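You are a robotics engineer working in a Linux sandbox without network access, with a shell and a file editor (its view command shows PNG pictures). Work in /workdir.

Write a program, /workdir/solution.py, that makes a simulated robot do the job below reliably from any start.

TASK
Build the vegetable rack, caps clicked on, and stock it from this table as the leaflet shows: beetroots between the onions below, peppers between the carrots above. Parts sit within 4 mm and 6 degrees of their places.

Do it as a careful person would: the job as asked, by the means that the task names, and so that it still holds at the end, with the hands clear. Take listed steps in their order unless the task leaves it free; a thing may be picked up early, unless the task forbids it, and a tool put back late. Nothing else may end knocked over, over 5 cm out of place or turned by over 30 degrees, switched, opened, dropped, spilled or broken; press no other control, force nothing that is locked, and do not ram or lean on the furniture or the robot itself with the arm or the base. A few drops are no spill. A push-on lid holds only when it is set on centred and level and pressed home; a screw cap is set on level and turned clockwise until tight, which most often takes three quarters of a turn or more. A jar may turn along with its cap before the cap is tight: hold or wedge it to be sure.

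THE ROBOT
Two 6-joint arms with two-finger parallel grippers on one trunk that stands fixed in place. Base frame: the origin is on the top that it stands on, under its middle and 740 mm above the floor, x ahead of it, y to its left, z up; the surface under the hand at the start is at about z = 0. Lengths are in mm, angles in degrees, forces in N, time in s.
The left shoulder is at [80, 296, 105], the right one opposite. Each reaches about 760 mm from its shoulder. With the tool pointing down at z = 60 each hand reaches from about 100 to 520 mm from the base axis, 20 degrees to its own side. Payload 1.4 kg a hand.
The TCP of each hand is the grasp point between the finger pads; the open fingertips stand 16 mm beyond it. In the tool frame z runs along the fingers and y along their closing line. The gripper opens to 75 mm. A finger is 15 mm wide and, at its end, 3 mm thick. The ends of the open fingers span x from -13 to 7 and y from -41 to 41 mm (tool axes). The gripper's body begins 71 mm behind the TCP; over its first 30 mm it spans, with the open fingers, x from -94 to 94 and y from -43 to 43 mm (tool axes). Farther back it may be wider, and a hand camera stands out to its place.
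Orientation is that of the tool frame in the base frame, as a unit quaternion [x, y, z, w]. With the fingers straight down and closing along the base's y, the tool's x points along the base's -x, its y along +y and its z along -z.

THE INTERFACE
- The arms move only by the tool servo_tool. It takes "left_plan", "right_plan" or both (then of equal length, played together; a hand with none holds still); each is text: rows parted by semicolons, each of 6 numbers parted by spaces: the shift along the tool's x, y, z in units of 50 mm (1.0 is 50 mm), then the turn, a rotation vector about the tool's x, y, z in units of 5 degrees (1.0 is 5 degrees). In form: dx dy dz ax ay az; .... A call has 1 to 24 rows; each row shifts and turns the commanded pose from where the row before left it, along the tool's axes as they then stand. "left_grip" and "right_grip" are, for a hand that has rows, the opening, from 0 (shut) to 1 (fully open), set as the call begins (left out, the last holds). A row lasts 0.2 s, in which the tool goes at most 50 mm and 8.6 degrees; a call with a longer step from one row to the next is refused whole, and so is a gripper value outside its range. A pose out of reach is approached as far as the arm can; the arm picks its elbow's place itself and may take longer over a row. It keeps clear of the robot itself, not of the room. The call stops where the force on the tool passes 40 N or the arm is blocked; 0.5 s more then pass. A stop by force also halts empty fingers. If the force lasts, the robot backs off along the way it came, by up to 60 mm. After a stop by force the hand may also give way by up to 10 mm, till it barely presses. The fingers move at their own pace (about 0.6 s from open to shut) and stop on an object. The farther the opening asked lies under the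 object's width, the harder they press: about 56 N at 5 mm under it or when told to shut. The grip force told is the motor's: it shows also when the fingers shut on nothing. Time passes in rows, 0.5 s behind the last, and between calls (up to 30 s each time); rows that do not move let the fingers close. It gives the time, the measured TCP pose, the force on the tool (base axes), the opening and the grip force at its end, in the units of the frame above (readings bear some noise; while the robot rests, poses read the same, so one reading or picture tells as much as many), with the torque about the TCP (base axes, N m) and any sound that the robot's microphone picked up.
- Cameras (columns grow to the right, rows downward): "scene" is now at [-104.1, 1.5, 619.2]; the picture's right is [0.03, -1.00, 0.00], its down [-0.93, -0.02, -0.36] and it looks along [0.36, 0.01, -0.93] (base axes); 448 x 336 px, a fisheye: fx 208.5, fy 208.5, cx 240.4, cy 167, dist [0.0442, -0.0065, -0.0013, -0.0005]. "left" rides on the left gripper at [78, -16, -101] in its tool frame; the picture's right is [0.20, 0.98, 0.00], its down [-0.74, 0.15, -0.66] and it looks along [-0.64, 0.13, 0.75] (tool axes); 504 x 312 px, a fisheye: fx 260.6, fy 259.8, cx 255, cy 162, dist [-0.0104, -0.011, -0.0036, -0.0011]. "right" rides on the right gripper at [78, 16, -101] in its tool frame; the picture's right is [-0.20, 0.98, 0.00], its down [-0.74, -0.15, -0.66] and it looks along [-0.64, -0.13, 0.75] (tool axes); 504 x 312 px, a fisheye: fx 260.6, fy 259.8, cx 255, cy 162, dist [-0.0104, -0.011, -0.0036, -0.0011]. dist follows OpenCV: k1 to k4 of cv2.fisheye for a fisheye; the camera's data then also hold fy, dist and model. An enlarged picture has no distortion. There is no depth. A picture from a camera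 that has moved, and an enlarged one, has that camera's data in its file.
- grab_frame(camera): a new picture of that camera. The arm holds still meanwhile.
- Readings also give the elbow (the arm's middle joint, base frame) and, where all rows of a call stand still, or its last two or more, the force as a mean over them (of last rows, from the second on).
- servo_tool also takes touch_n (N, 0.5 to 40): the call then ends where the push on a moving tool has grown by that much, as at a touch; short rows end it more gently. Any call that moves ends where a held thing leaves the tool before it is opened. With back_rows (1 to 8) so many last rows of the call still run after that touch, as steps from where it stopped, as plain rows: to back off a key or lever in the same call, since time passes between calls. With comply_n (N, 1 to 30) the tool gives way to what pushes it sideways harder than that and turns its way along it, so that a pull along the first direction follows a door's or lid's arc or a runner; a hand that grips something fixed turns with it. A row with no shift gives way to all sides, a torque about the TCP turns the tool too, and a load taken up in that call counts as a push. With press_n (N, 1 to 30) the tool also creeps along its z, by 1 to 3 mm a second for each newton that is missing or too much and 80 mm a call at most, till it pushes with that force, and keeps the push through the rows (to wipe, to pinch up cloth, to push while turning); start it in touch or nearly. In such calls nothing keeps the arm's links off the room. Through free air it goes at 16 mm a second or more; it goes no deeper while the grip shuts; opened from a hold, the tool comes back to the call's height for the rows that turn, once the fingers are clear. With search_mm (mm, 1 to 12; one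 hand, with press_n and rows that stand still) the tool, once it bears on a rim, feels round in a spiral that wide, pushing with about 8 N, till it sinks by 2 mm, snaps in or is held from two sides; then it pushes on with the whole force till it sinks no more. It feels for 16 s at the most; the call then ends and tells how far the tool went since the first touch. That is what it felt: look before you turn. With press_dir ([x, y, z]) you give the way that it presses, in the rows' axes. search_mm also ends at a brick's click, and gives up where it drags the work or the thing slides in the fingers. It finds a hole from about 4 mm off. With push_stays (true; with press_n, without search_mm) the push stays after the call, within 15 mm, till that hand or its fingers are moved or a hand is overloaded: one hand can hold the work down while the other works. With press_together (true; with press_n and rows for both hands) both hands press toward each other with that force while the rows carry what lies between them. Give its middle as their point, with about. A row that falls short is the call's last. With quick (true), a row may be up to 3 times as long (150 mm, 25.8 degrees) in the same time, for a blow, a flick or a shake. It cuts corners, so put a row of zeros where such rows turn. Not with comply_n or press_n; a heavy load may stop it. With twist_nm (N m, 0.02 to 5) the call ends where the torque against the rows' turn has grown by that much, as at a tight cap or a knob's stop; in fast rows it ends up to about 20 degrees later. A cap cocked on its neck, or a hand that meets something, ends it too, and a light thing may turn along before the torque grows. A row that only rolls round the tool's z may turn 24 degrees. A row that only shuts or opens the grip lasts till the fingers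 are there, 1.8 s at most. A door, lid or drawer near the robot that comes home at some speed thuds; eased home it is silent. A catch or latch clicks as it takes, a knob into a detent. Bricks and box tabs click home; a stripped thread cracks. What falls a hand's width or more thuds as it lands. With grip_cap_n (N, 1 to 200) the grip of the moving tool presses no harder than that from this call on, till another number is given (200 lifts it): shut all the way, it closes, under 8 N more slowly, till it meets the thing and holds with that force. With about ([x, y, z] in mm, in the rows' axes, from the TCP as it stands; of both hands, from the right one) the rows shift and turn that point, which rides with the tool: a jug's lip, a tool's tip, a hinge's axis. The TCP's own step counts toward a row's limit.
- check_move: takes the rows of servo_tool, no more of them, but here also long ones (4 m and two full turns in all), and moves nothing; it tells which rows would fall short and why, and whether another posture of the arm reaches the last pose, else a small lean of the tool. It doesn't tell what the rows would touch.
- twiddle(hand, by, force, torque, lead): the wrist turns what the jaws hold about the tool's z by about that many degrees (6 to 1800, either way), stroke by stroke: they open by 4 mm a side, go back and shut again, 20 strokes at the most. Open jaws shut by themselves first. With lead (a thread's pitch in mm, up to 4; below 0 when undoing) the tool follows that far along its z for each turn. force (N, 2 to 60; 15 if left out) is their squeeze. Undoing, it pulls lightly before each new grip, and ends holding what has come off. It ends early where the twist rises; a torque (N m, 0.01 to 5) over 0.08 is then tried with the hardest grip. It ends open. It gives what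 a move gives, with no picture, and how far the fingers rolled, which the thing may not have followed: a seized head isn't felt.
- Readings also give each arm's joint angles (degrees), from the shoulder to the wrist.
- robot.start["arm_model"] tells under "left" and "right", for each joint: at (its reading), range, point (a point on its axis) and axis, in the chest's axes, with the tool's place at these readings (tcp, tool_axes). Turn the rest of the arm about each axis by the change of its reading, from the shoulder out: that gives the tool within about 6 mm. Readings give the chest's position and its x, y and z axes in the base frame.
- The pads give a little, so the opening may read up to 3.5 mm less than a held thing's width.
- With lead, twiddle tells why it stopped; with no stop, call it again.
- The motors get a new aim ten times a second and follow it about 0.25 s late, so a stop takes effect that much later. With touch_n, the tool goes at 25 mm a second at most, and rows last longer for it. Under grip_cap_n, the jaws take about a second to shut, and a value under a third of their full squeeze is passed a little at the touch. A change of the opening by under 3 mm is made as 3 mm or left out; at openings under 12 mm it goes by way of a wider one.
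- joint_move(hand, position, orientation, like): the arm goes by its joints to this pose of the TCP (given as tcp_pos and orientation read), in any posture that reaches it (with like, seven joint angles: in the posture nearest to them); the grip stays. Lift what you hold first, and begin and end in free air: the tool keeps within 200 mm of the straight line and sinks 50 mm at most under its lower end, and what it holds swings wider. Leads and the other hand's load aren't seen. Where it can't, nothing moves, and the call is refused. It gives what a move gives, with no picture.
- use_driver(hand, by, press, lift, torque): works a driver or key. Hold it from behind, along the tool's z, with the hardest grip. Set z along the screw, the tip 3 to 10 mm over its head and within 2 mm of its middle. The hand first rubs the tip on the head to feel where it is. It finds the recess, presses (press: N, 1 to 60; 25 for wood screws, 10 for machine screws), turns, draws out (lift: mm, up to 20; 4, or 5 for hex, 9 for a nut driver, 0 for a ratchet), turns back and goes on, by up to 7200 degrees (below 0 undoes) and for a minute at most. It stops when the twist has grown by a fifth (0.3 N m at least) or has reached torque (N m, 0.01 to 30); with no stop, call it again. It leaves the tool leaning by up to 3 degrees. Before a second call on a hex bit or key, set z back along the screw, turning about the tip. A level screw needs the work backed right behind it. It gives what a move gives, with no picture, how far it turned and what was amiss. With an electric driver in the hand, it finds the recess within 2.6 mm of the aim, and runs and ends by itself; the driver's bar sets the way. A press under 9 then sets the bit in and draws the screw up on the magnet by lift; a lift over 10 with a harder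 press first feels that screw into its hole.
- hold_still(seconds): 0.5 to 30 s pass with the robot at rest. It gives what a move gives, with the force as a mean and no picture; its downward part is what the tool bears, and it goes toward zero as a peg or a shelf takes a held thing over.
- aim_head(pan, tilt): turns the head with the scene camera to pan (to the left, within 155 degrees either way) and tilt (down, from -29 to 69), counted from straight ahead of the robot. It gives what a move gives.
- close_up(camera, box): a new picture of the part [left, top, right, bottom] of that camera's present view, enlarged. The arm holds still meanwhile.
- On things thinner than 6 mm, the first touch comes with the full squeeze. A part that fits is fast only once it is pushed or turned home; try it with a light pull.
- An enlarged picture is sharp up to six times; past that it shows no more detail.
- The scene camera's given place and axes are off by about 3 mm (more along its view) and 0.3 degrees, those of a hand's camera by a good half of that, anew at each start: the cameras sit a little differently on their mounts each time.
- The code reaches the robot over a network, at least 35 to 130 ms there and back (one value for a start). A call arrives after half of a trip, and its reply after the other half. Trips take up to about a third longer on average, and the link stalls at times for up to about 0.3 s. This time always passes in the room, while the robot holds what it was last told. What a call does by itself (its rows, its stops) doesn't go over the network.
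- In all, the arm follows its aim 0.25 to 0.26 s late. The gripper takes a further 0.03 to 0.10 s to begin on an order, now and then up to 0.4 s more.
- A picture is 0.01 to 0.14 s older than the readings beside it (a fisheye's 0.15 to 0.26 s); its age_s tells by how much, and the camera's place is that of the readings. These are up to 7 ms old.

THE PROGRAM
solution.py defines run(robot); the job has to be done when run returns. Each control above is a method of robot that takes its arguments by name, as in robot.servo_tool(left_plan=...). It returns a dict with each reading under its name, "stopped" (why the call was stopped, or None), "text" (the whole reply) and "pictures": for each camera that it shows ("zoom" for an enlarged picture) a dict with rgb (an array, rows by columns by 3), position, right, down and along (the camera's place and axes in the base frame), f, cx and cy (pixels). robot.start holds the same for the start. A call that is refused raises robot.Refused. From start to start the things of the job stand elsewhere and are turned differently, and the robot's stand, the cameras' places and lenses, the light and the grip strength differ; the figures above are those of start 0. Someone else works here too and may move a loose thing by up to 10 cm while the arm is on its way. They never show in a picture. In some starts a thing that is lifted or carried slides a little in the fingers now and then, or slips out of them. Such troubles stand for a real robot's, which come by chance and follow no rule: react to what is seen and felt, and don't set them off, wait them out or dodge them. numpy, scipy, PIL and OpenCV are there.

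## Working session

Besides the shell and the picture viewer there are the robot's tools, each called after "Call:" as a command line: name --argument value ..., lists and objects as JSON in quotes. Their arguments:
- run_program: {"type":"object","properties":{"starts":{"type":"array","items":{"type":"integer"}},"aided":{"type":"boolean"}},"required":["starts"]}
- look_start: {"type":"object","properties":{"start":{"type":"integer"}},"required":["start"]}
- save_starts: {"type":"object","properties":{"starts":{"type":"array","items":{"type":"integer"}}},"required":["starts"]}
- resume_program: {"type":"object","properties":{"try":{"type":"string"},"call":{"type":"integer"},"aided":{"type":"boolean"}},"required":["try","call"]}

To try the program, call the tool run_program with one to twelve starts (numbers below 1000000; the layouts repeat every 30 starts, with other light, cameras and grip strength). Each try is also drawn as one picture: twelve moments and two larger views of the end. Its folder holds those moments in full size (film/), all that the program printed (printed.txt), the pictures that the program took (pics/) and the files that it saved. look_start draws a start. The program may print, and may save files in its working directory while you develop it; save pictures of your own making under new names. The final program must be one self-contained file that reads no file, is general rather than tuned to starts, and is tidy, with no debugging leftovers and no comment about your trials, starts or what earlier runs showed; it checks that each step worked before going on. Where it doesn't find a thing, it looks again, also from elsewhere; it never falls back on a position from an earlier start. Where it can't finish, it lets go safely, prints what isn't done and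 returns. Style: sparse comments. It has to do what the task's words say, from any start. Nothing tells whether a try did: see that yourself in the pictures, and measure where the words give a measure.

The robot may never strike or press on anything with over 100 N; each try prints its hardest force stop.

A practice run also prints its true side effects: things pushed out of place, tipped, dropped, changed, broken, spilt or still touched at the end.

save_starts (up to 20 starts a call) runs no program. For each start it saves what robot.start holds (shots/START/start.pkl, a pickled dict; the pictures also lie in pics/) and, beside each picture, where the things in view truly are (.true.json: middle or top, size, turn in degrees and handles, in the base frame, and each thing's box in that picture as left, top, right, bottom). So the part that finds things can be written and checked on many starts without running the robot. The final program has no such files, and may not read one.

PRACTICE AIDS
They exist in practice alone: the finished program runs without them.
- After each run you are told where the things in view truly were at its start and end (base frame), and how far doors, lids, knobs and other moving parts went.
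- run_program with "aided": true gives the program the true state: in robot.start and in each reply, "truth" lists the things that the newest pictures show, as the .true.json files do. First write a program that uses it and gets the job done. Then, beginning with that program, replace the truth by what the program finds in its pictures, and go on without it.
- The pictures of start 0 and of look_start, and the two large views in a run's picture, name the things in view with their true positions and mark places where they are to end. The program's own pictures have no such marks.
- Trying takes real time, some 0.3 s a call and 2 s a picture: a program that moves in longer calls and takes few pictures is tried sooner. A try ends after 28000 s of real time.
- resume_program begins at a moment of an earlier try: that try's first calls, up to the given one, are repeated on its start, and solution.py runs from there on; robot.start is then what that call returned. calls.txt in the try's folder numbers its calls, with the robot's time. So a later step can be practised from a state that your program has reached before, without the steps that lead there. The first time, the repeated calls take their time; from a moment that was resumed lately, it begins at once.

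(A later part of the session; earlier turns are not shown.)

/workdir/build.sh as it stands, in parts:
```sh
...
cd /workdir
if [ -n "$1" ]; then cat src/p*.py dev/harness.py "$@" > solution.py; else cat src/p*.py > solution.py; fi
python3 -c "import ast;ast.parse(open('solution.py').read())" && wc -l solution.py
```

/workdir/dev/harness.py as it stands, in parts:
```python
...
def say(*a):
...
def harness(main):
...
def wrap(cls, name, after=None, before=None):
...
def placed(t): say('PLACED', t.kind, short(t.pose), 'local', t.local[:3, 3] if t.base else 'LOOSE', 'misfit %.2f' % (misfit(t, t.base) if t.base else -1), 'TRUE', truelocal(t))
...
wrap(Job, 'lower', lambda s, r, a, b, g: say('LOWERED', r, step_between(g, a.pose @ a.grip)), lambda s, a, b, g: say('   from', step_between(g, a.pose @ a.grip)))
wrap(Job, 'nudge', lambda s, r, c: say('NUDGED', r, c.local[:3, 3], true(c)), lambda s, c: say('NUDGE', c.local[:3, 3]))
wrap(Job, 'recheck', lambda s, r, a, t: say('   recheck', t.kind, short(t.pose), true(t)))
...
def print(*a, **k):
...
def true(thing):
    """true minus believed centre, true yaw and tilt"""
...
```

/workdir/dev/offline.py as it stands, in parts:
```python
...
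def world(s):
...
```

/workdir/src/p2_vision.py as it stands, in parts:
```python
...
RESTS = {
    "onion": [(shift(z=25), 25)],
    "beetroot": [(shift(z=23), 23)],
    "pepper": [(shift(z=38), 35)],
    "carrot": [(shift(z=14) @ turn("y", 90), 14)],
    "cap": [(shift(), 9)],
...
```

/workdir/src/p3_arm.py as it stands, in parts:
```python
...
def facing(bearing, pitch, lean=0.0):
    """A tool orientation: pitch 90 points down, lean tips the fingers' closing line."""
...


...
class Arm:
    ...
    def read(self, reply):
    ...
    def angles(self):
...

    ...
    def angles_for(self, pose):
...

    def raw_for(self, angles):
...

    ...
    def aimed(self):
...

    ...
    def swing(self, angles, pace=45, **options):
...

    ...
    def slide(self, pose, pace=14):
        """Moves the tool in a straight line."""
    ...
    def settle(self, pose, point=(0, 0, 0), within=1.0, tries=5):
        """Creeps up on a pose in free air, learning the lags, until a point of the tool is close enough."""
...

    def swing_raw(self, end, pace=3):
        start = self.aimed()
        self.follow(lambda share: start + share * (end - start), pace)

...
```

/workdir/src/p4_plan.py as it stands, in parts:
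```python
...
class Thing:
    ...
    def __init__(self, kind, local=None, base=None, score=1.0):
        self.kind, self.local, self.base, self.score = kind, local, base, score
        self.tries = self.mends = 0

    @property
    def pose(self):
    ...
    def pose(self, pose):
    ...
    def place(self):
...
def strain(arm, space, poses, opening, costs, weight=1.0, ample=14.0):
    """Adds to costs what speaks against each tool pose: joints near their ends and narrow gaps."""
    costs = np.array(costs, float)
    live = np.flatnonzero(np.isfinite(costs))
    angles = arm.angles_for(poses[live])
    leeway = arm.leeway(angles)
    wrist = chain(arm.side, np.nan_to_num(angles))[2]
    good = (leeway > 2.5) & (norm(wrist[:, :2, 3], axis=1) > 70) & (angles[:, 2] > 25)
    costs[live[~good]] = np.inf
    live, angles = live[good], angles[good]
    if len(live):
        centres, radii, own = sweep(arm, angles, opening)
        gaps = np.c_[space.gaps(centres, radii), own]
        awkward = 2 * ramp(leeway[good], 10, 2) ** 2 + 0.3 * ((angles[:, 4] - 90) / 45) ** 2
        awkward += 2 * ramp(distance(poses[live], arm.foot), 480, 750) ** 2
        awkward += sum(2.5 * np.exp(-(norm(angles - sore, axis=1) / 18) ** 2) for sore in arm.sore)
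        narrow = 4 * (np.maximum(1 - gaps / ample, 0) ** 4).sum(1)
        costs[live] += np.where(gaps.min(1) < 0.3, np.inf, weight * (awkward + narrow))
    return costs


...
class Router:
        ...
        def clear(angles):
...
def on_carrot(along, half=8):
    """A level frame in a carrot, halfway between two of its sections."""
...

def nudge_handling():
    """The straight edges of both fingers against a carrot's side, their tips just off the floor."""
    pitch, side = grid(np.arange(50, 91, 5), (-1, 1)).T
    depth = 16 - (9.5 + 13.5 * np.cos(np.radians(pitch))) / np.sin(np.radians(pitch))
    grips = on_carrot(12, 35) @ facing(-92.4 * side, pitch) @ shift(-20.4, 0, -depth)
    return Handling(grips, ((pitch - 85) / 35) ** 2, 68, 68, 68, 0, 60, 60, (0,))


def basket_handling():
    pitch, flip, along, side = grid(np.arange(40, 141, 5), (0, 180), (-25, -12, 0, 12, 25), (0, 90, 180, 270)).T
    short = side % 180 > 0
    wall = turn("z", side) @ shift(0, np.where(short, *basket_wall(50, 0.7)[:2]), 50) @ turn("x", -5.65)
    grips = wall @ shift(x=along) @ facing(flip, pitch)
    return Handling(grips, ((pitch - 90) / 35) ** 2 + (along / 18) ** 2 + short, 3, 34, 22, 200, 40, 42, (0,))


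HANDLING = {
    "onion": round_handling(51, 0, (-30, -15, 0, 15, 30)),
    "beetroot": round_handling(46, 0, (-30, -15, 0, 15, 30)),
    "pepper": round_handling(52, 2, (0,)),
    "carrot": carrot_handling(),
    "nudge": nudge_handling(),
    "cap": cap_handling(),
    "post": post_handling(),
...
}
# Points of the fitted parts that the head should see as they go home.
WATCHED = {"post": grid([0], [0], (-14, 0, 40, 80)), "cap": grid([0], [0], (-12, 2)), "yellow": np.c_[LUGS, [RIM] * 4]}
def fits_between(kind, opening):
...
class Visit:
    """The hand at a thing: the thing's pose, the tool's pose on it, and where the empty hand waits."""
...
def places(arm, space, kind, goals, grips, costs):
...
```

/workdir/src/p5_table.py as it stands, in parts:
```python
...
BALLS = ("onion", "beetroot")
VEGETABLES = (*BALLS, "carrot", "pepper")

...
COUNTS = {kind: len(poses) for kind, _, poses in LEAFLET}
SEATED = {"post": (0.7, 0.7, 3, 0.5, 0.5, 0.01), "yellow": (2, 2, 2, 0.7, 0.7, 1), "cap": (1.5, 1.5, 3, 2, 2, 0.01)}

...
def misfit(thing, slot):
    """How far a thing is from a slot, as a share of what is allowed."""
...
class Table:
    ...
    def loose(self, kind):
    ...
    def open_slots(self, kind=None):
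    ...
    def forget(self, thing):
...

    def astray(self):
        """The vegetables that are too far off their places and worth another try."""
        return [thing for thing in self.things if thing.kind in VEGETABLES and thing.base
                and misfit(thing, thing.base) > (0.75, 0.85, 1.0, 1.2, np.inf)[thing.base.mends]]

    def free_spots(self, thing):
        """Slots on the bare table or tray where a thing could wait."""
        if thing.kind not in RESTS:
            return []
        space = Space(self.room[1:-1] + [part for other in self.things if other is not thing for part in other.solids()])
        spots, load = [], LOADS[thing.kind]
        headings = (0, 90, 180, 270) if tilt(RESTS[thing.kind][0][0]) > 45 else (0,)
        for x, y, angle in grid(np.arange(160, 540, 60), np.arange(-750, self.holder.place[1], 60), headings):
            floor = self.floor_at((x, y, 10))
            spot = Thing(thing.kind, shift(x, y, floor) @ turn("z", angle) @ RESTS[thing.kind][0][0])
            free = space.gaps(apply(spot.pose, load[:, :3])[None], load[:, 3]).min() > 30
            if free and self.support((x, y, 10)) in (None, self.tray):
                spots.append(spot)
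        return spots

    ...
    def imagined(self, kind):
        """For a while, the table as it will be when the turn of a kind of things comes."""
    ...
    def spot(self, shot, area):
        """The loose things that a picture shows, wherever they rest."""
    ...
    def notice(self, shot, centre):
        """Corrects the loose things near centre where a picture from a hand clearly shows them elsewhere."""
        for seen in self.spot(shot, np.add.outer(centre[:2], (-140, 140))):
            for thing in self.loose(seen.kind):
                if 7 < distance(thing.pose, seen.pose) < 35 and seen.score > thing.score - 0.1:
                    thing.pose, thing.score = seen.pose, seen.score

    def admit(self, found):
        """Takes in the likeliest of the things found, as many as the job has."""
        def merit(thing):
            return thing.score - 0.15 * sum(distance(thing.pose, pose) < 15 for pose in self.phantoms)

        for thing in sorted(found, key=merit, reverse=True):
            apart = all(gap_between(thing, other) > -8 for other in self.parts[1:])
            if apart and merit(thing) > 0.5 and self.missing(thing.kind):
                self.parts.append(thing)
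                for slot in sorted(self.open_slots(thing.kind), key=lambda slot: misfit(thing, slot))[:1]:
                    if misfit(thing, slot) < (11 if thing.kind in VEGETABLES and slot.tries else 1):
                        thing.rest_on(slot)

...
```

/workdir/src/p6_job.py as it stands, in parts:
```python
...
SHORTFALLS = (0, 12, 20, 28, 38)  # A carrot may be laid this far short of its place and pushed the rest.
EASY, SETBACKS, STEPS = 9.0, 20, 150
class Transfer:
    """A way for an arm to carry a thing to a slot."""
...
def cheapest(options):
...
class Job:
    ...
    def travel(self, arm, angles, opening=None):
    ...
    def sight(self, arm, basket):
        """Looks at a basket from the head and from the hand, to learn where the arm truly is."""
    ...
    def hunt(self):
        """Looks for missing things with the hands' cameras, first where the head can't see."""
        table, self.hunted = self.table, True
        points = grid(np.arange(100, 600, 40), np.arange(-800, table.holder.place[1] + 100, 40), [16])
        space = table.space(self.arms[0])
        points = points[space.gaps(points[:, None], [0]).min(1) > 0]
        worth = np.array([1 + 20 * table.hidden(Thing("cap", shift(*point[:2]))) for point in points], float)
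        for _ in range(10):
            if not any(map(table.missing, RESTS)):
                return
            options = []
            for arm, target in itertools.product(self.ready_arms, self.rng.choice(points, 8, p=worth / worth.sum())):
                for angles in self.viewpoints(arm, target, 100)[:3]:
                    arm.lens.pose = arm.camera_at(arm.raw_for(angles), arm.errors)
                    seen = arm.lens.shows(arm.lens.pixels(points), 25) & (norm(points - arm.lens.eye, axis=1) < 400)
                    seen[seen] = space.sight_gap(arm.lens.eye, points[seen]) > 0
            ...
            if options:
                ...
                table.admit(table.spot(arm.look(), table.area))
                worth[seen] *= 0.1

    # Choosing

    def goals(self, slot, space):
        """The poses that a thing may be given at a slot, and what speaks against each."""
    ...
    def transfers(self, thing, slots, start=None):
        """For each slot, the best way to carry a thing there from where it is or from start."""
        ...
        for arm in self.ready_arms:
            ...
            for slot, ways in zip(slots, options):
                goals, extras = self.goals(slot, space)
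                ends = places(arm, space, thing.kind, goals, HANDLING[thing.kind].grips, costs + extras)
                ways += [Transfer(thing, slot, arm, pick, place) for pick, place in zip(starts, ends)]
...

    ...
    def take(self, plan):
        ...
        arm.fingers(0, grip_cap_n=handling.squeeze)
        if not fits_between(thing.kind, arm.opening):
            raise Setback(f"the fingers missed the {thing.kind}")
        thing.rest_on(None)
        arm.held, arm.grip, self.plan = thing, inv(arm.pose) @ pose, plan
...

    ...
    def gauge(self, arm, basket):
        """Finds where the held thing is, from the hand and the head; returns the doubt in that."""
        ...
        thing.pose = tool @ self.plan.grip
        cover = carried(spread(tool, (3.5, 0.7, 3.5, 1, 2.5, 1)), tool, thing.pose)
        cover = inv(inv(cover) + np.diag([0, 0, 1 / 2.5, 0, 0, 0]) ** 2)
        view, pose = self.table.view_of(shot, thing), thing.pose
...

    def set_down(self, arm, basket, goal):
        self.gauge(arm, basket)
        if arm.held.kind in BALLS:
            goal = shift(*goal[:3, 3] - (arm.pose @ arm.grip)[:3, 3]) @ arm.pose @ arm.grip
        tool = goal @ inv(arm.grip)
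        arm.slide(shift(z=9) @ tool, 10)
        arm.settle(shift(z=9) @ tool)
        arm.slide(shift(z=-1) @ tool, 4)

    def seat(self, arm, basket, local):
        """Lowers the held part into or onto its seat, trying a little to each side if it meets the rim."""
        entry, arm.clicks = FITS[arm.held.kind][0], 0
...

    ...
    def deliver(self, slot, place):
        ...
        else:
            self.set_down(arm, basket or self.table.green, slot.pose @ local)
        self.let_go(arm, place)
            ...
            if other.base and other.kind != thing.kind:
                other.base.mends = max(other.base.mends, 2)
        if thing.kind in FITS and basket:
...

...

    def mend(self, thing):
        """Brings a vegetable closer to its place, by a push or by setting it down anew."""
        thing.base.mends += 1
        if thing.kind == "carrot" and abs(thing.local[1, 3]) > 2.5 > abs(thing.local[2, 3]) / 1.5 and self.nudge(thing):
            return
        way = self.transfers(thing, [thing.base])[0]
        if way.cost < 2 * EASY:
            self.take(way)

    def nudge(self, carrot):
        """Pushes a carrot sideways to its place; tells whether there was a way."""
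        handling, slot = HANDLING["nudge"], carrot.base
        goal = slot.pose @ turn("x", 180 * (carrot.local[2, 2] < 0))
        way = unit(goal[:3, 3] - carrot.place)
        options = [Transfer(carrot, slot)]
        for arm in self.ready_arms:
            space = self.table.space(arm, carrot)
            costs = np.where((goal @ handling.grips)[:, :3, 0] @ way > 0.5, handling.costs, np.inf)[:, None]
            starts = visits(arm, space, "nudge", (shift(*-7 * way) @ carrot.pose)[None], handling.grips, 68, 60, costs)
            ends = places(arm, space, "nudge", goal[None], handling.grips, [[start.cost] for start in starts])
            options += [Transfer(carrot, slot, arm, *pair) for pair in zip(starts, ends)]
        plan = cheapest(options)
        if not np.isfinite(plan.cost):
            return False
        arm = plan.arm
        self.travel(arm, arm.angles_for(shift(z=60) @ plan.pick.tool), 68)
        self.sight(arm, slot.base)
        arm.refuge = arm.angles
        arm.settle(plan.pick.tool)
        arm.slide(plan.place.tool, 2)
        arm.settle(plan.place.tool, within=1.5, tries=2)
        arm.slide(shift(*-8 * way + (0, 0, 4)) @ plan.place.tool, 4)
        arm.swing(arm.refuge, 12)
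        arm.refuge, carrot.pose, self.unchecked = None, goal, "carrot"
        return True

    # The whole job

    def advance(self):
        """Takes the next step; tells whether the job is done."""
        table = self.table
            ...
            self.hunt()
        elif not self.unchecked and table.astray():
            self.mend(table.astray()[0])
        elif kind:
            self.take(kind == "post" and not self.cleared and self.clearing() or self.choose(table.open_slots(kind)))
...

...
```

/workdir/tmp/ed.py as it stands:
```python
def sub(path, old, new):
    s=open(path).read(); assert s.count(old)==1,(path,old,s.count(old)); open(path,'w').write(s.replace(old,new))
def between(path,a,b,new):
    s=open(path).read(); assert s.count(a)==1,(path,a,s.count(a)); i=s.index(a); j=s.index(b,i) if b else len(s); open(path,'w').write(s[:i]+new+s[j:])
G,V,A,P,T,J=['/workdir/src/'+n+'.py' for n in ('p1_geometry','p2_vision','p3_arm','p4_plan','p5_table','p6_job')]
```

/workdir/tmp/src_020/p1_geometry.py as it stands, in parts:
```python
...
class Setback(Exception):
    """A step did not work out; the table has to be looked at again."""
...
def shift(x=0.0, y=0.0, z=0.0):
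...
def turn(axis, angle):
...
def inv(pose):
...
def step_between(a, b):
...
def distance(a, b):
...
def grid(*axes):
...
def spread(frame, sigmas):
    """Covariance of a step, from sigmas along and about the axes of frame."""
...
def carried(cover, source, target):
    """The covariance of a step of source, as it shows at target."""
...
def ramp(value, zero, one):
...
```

```bash
cd /workdir; python3 - <<'EOF'
exec(open('tmp/ed.py').read())
# notice
between(T,"        for seen in self.spot(shot, np.add.outer(centre[:2], (-140, 140))):","    def admit(self, found):",
'''        found = self.spot(shot, np.add.outer(centre[:2], (-140, 140)))
        for kind in RESTS:
            things, sights = self.loose(kind), [seen for seen in found if seen.kind == kind]
            ways = np.reshape([distance(a.pose, b.pose) for a in things for b in sights], (len(things), len(sights)))
            for a, b in zip(*linear_sum_assignment(np.minimum(ways, 35))):
                if 7 < ways[a, b] < 35 and sights[b].score > things[a].score - 0.1:
                    things[a].pose, things[a].score = sights[b].pose, sights[b].score

''')
sub(J,'''                worth[seen] *= 0.1
''','''                worth[seen] *= 0.1
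        table.phantoms.clear()
''')
sub(J,'''        if not fits_between(thing.kind, arm.opening):
            raise Setback(f"the fingers missed''','''        if not fits_between(thing.kind, arm.opening):
            self.table.forget(thing)
            raise Setback(f"the fingers missed''')
sub(P,'''        awkward += 2 * ramp(distance(poses[live], arm.foot), 480, 750) ** 2
''','''        awkward += 2 * ramp(distance(poses[live], arm.foot), 480, 750) ** 2 + 4 * ramp(angles[:, 2], 55, 25) ** 2
''')
# gauge
sub(J,'''        cover = carried(spread(tool, (3.5, 0.7, 3.5, 1, 2.5, 1)), tool, thing.pose)
''','''        sigmas = (2.5, 0.8, 2.5, 0.3, 0.3, 0.3) if thing.kind in PLUMP else (3.5, 0.7, 3.5, 1, 2.5, 1)
        cover = carried(spread(tool, sigmas), tool, thing.pose)
''')
between(J,"    def set_down(self, arm, basket, goal):","    def seat(",'''    def set_down(self, arm, basket, goal):
        self.gauge(arm, basket)
        if arm.held.kind in PLUMP:
            goal = shift(*goal[:3, 3] - (arm.pose @ arm.grip)[:3, 3]) @ arm.pose @ arm.grip
        tool = goal @ inv(arm.grip)
        arm.slide(shift(z=14) @ tool, 10)
        arm.slide(shift(z=4) @ tool, 4)
        arm.settle(shift(z=4) @ tool, arm.grip[:3, 3], 0.8)
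        arm.slide(shift(z=-1) @ tool, 3)

''')
sub(T,'''VEGETABLES = (*BALLS, "carrot", "pepper")''','''PLUMP = (*BALLS, "pepper")
VEGETABLES = (*PLUMP, "carrot")''')
sub(P,'''        self.tries = self.mends = 0
''','''        self.tries, self.mends, self.allowance = 0, 0, np.zeros(3)
''')
sub(J,"self.set_down(arm, basket or self.table.green, slot.pose @ local)","self.set_down(arm, basket or self.table.green, shift(*slot.allowance) @ slot.pose @ local)")
between(J,"    def mend(self, thing):","    # The whole job",'''    def mend(self, thing):
        """Brings a vegetable closer to its place, by a push or by setting it down anew."""
        slot = thing.base
        slot.mends += 1
        if thing.kind == "carrot" and abs(thing.local[1, 3]) > max(2.5, 1.2 * abs(thing.local[2, 3])):
            push = self.push_for(thing, thing.pose, slot)
            if np.isfinite(push.cost):
                return self.nudge(push)
        way = self.transfers(thing, [slot])[0]
        if way.cost < 2 * EASY:
            if distance(thing.pose, slot.pose) < 8:
                slot.allowance = slot.allowance + 0.35 * (slot.place - thing.place) * (1, 1, 0)
            self.take(way)

    def push_for(self, carrot, pose, slot):
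        """The best way to push a carrot sideways from a pose to its slot."""
        flip = turn("x", 180 * (pose[:3, 2] @ slot.pose[:3, 2] < 0))
        way = slot.pose[:3, 1] * np.sign(slot.pose[:3, 1] @ (slot.place - pose[:3, 3]))
        starts, ends = shift(*-6 * way) @ pose @ PUSHES, shift(*2 * way) @ slot.pose @ flip @ PUSHES
        options = [Transfer(carrot, slot)]
        for arm in self.ready_arms:
            space, costs = self.table.space(arm, carrot), np.where(ends[:, :3, 0] @ way > 0.3, 0, np.inf)
            for tools, weight in ((starts, 1), (ends, 1), (shift(z=25) @ starts, 0.3), (shift(z=50) @ starts, 0.3)):
                costs = strain(arm, space, tools, PUSH_OPENING, costs, weight)
            k = costs.argmin()
            visit = Visit(slot.pose @ flip, ends[k], shift(*-8 * way + (0, 0, 4)) @ ends[k], costs[k])
            options.append(Transfer(carrot, slot, arm, Visit(pose, starts[k], shift(z=50) @ starts[k], 0), visit))
        return cheapest(options)

    def nudge(self, push):
        arm, start, end = push.arm, push.pick, push.place
        self.travel(arm, arm.angles_for(start.hover), PUSH_OPENING)
        self.sight(arm, push.slot.base)
        arm.refuge = arm.angles
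        arm.slide(start.tool, 8)
        arm.settle(start.tool)
        arm.slide(end.tool, 2)
        arm.insist(end.tool)
        arm.slide(end.hover, 4)
        arm.swing(arm.refuge, 12)
        arm.refuge, push.thing.pose, self.unchecked = None, end.pose, "carrot"

''')
sub(A,'''    def swing_raw(self, end, pace=3):''','''    def insist(self, pose):
        """Adds to the aim what the tool still lacks of a pose, against a light resistance."""
        goal = self.raw_for(self.angles_for(pose))
        for _ in range(4):
            if distance(pose, self.pose) > 1.2:
                self.swing_raw(self.aimed() + 0.6 * np.clip(goal - self.raw, -1.2, 1.2), 2)

    def swing_raw(self, end, pace=3):''')
between(P,"def nudge_handling():","def basket_handling",'''def carrot_pushes():
    """Tool poses with the straight edges of both fingers against a carrot's side, their tips just off the floor."""
    pitch, side = grid(np.arange(50, 91, 2.5), (-1, 1)).T
    depth = 16 - (9.5 + 13.5 * np.cos(np.radians(pitch))) / np.sin(np.radians(pitch))
    return on_carrot(12, 35) @ facing(-92.4 * side, pitch) @ shift(-20.4, 0, -depth)


''')
sub(P,'''    "nudge": nudge_handling(),
''','')
sub(P,'''# Points of the fitted parts''','''PUSHES, PUSH_OPENING = carrot_pushes(), 68
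# Points of the fitted parts''')
sub(J,'''        elif not self.unchecked and table.astray():
            self.mend(table.astray()[0])
''','''        elif table.astray(2.5 if self.unchecked else 0):
            self.mend(table.astray(2.5 if self.unchecked else 0)[0])
''')
between(T,"    def astray(self):","    def free_spots",'''    def astray(self, least):
        """The vegetables that are too far off their places and worth another try."""
        return [thing for thing in self.things if thing.kind in VEGETABLES and thing.base
                and misfit(thing, thing.base) > max(least, LIMITS[thing.base.mends])]

''')
sub(T,'''SEATED = {''','''LIMITS = (0.7, 0.75, 0.85, 0.95, 1.1, np.inf)  # The misfit that is let pass after so many corrections.
SEATED = {''')
sub(J,"max(other.base.mends, 2)","max(other.base.mends, 3)")
sub('dev/harness.py',"wrap(Job, 'nudge', lambda s, r, c: say('NUDGED', r, c.local[:3, 3], true(c)), lambda s, c: say('NUDGE', c.local[:3, 3]))",
"wrap(Job, 'nudge', None, lambda s, p: say('NUDGE', p.thing.local[:3, 3], p.arm.name, 'cost %.1f pitch %.0f' % (p.cost, pitch(p.place.tool))))\nwrap(Arm, 'insist', lambda s, r, pose: say('   insist err', step_between(pose, s.pose), 'F', s.force))")
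EOF
grep -n "def goals" -A16 src/p6_job.py
```

```text
158:    def goals(self, slot, space):
159-        """The poses that a thing may be given at a slot, and what speaks against each."""
160-        if slot.kind == "yellow":
161-            return slot.pose @ turn("z", np.array([0, 180])), 0
162-        poses, costs, load = slot.pose[None], 0, LOADS[slot.kind]
163-        if slot.kind == "carrot" and slot.base:
164-            placed = [thing for thing in self.table.things if thing.kind == "carrot" and thing.base]
165-            flip, short = grid([180 * (thing.local[2, 2] < 0) for thing in placed[:1]] or self.flips, SHORTFALLS).T
166-            inward = shift(y=-np.sign(slot.local[1, 3]) * short)
167-            poses, costs = slot.pose @ inward @ turn("x", flip), 5 * (short > 0) + short / 20
168-        if slot.kind in VEGETABLES:
169-            costs = np.where(space.gaps(apply(poses, load[:, :3]), load[:, 3]).min(1) > -6, costs, np.inf)
170-        return poses, costs
171-
172-    def transfers(self, thing, slots, start=None):
173-        """For each slot, the best way to carry a thing there from where it is or from start."""
174-        options = [[Transfer(thing, slot)] for slot in slots]
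```

```bash
cd /workdir; python3 - <<'EOF'
exec(open('tmp/ed.py').read())
sub(J,'''    def goals(self, slot, space):
        """The poses that a thing may be given at a slot, and what speaks against each."""
''','''    def goals(self, thing, slot, space):
        """The poses that a thing may be given at a slot, and what speaks against each."""
''')
between(J,'''            placed = [thing for thing in self.table.things if thing.kind == "carrot" and thing.base]''','''        if slot.kind in VEGETABLES:
            costs = np.where''','''            placed = [other for other in self.table.things if other.kind == "carrot" and other.base]
            flip, short = grid([180 * (other.local[2, 2] < 0) for other in placed[:1]] or self.flips, SHORTFALLS).T
            poses = slot.pose @ shift(y=-np.sign(slot.local[1, 3]) * short) @ turn("x", flip)
            costs = np.array([way and 4 + way / 20 + self.push_for(thing, pose, slot).cost / 4
                              for pose, way in zip(poses, short)])
''')
sub(J,'''                goals, extras = self.goals(slot, space)
                ends''','''                goals, extras = self.goals(thing, slot, space)
                ends''')
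sub(J,"goals, extras = self.goals(slot, space)","goals, extras = self.goals(thing, slot, space)")
EOF
cat > tmp/feas.py <<'EOF'
import sys
sys.argv,ARGS=sys.argv[:1],sys.argv[1:]
__name__='x'
exec(open('/workdir/dev/offline.py').read())
def check(x,y,yaw,s=15):
    j=world(s);T=j.table
    T.green.pose=shift(x,y)@turn('z',yaw); T.holder.pose=shift(400,600); T.room=T.room[:4]
    for k,t in enumerate(T.parts): t.pose=shift(1000,100*k,t.place[2])@t.pose@inv(shift(*t.place))@shift(0,0,0) if False else shift(1000-t.place[0],0,0)@t.pose
    out=[]
    for kind in COUNTS:
        with T.imagined(kind):
            worst=0
            for slot in T.open_slots(kind):
                thing=T.loose(kind)[0]; best=np.inf
                for arm in j.arms:
                    space=T.space(arm,thing); goals,extra=j.goals(thing,slot,space); h=HANDLING[kind]
                    best=min(best,min(v.cost for v in places(arm,space,kind,goals,h.grips,h.costs[:,None]+extra)))
                worst=max(worst,best)
            out.append(worst)
    return np.array(out)
for y in map(float,ARGS):
    for x in (170,200,220,240,260,300,340,370):
        t=time.time(); print(x,y,check(x,y,90),check(x,y,102),'%.0fs'%(time.time()-t),flush=True)
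EOF
(OMP_NUM_THREADS=1 python3 tmp/feas.py -420 -300 > tmp/f1.txt &  OMP_NUM_THREADS=1 python3 tmp/feas.py -360 -220 > tmp/f2.txt; wait; cat tmp/f1.txt tmp/f2.txt)
```

```text
170 -420.0 [inf 0.3 inf 3.7 inf 9.4 inf] [inf 0.1 inf 4.3 inf inf inf] 4s
200 -420.0 [2.  0.3 4.  3.1 inf 6.7 0.8] [2.3 0.3 inf 3.1 inf 7.2 1. ] 5s
220 -420.0 [2.  0.3 2.6 3.2 inf 6.7 0.6] [2.  0.3 8.2 2.1 inf 6.3 0.7] 5s
240 -420.0 [2.  0.2 2.5 3.2 inf 6.6 0.5] [2.  0.3 3.  1.7 inf 6.2 0.6] 6s
260 -420.0 [2.  0.2 2.5 3.3 5.7 6.7 0.5] [2.  0.3 2.5 1.7 inf 6.2 0.5] 6s
300 -420.0 [2.1 0.2 2.4 3.3 4.6 6.7 0.3] [2.  0.3 1.9 1.5 4.3 6.2 0.4] 7s
340 -420.0 [2.1 0.2 1.  3.3 3.  7.2 0.3] [2.  0.3 0.4 1.4 3.2 6.2 0.3] 7s
370 -420.0 [2.1 0.2 0.2 3.1 2.5 7.1 0.3] [2.  0.3 0.1 1.5 2.9 6.2 0.3] 6s
170 -300.0 [inf inf 2.5 inf inf inf inf] [inf inf 1.4 inf 6.2 inf inf] 4s
200 -300.0 [ 3.3  inf  0.8  5.2  6.2 14.5  1.1] [ 4.5  inf  0.4  5.6  5.  15.   1.3] 4s
220 -300.0 [ 1.2  1.5  0.3  4.2  5.1 11.4  0.8] [1.8 1.2 0.4 4.5 5.  9.8 0.9] 5s
240 -300.0 [ 1.2  0.4  0.3  3.7  5.4 13.   0.6] [1.7 0.4 0.2 3.  5.1 9.3 0.6] 7s
260 -300.0 [1.2 0.2 0.  2.8 5.6 8.2 0.5] [1.7 0.4 0.1 2.8 5.3 8.1 0.5] 7s
300 -300.0 [1.2 0.2 0.  2.4 3.6 7.2 0.4] [1.3 0.2 0.  2.6 4.9 7.3 0.4] 7s
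340 -300.0 [1.2 0.2 0.  2.3 2.7 7.1 0.3] [1.2 0.2 0.  2.5 3.3 7.1 0.3] 7s
370 -300.0 [1.2 0.2 0.  2.2 2.3 7.1 0.3] [1.2 0.2 0.  2.5 2.5 7.1 0.3] 7s
170 -360.0 [ inf  inf  1.4 10.6  6.8  inf  inf] [inf inf inf inf inf inf inf] 3s
200 -360.0 [inf 1.2 2.5 5.  6.2 9.3 1.2] [inf 1.7 2.8 4.9 6.7 9.4 inf] 4s
220 -360.0 [2.1 1.  2.5 4.4 6.6 9.2 0.8] [3.3 0.3 2.2 4.  6.7 9.  1. ] 5s
240 -360.0 [1.8 0.3 2.2 4.  7.  8.6 0.6] [2.  0.3 1.4 3.8 6.7 8.4 0.7] 5s
260 -360.0 [1.7 0.2 1.3 3.8 5.6 8.  0.5] [2.  0.2 0.5 3.6 6.9 8.  0.6] 5s
300 -360.0 [1.7 0.2 0.1 2.9 3.8 7.3 0.4] [2.1 0.2 0.1 2.7 4.8 6.8 0.5] 6s
340 -360.0 [1.2 0.2 0.  2.5 2.5 7.1 0.3] [2.1 0.2 0.  2.6 3.3 6.8 0.3] 6s
370 -360.0 [1.2 0.2 0.  2.5 2.3 7.1 0.3] [2.1 0.2 0.  2.6 2.7 7.2 0.3] 6s
170 -220.0 [inf 2.  inf 3.4 inf 8.9 inf] [inf 2.4 9.3 4.  inf 4.5 inf] 5s
200 -220.0 [4.8 0.2 5.6 3.2 inf 5.2 1.1] [3.6 0.3 1.3 3.2 inf 4.6 1. ] 6s
220 -220.0 [1.5 0.2 3.7 3.  inf 6.2 0.8] [1.6 0.3 0.5 3.  6.6 5.4 0.7] 6s
240 -220.0 [1.6 0.2 0.5 2.7 inf 6.3 0.6] [1.6 0.2 0.1 2.7 3.7 6.2 0.5] 7s
260 -220.0 [1.6 0.2 0.3 2.5 3.9 6.4 0.5] [1.2 0.2 0.  2.5 3.3 6.2 0.5] 8s
300 -220.0 [1.7 0.2 0.  2.2 3.4 7.2 0.4] [1.2 0.2 0.  2.3 3.4 6.5 0.4] 8s
340 -220.0 [1.7 0.2 0.  2.3 2.5 7.1 0.3] [1.2 0.2 0.  2.2 2.8 7.1 0.3] 8s
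370 -220.0 [1.4 0.2 0.  2.4 2.3 7.1 0.3] [1.2 0.2 0.  2.2 2.4 7.1 0.3] 7s
```

```bash
cd /workdir && ls && wc -l src/*.py && cat build.sh
```

```text
build.sh
dev
pics
runs
shots
solution.py
src
src_bak_1300
src_bak_1430
start0
tmp
   112 src/p1_geometry.py
   400 src/p2_vision.py
   324 src/p3_arm.py
   385 src/p4_plan.py
   382 src/p5_table.py
   516 src/p6_job.py
  2119 total
#!/bin/sh
# build.sh            -> final program
# build.sh dev/tN.py  -> with the development harness
cd /workdir
if [ -n "$1" ]; then cat src/p*.py dev/harness.py "$@" > solution.py; else cat src/p*.py > solution.py; fi
python3 -c "import ast;ast.parse(open('solution.py').read())" && wc -l solution.py
```

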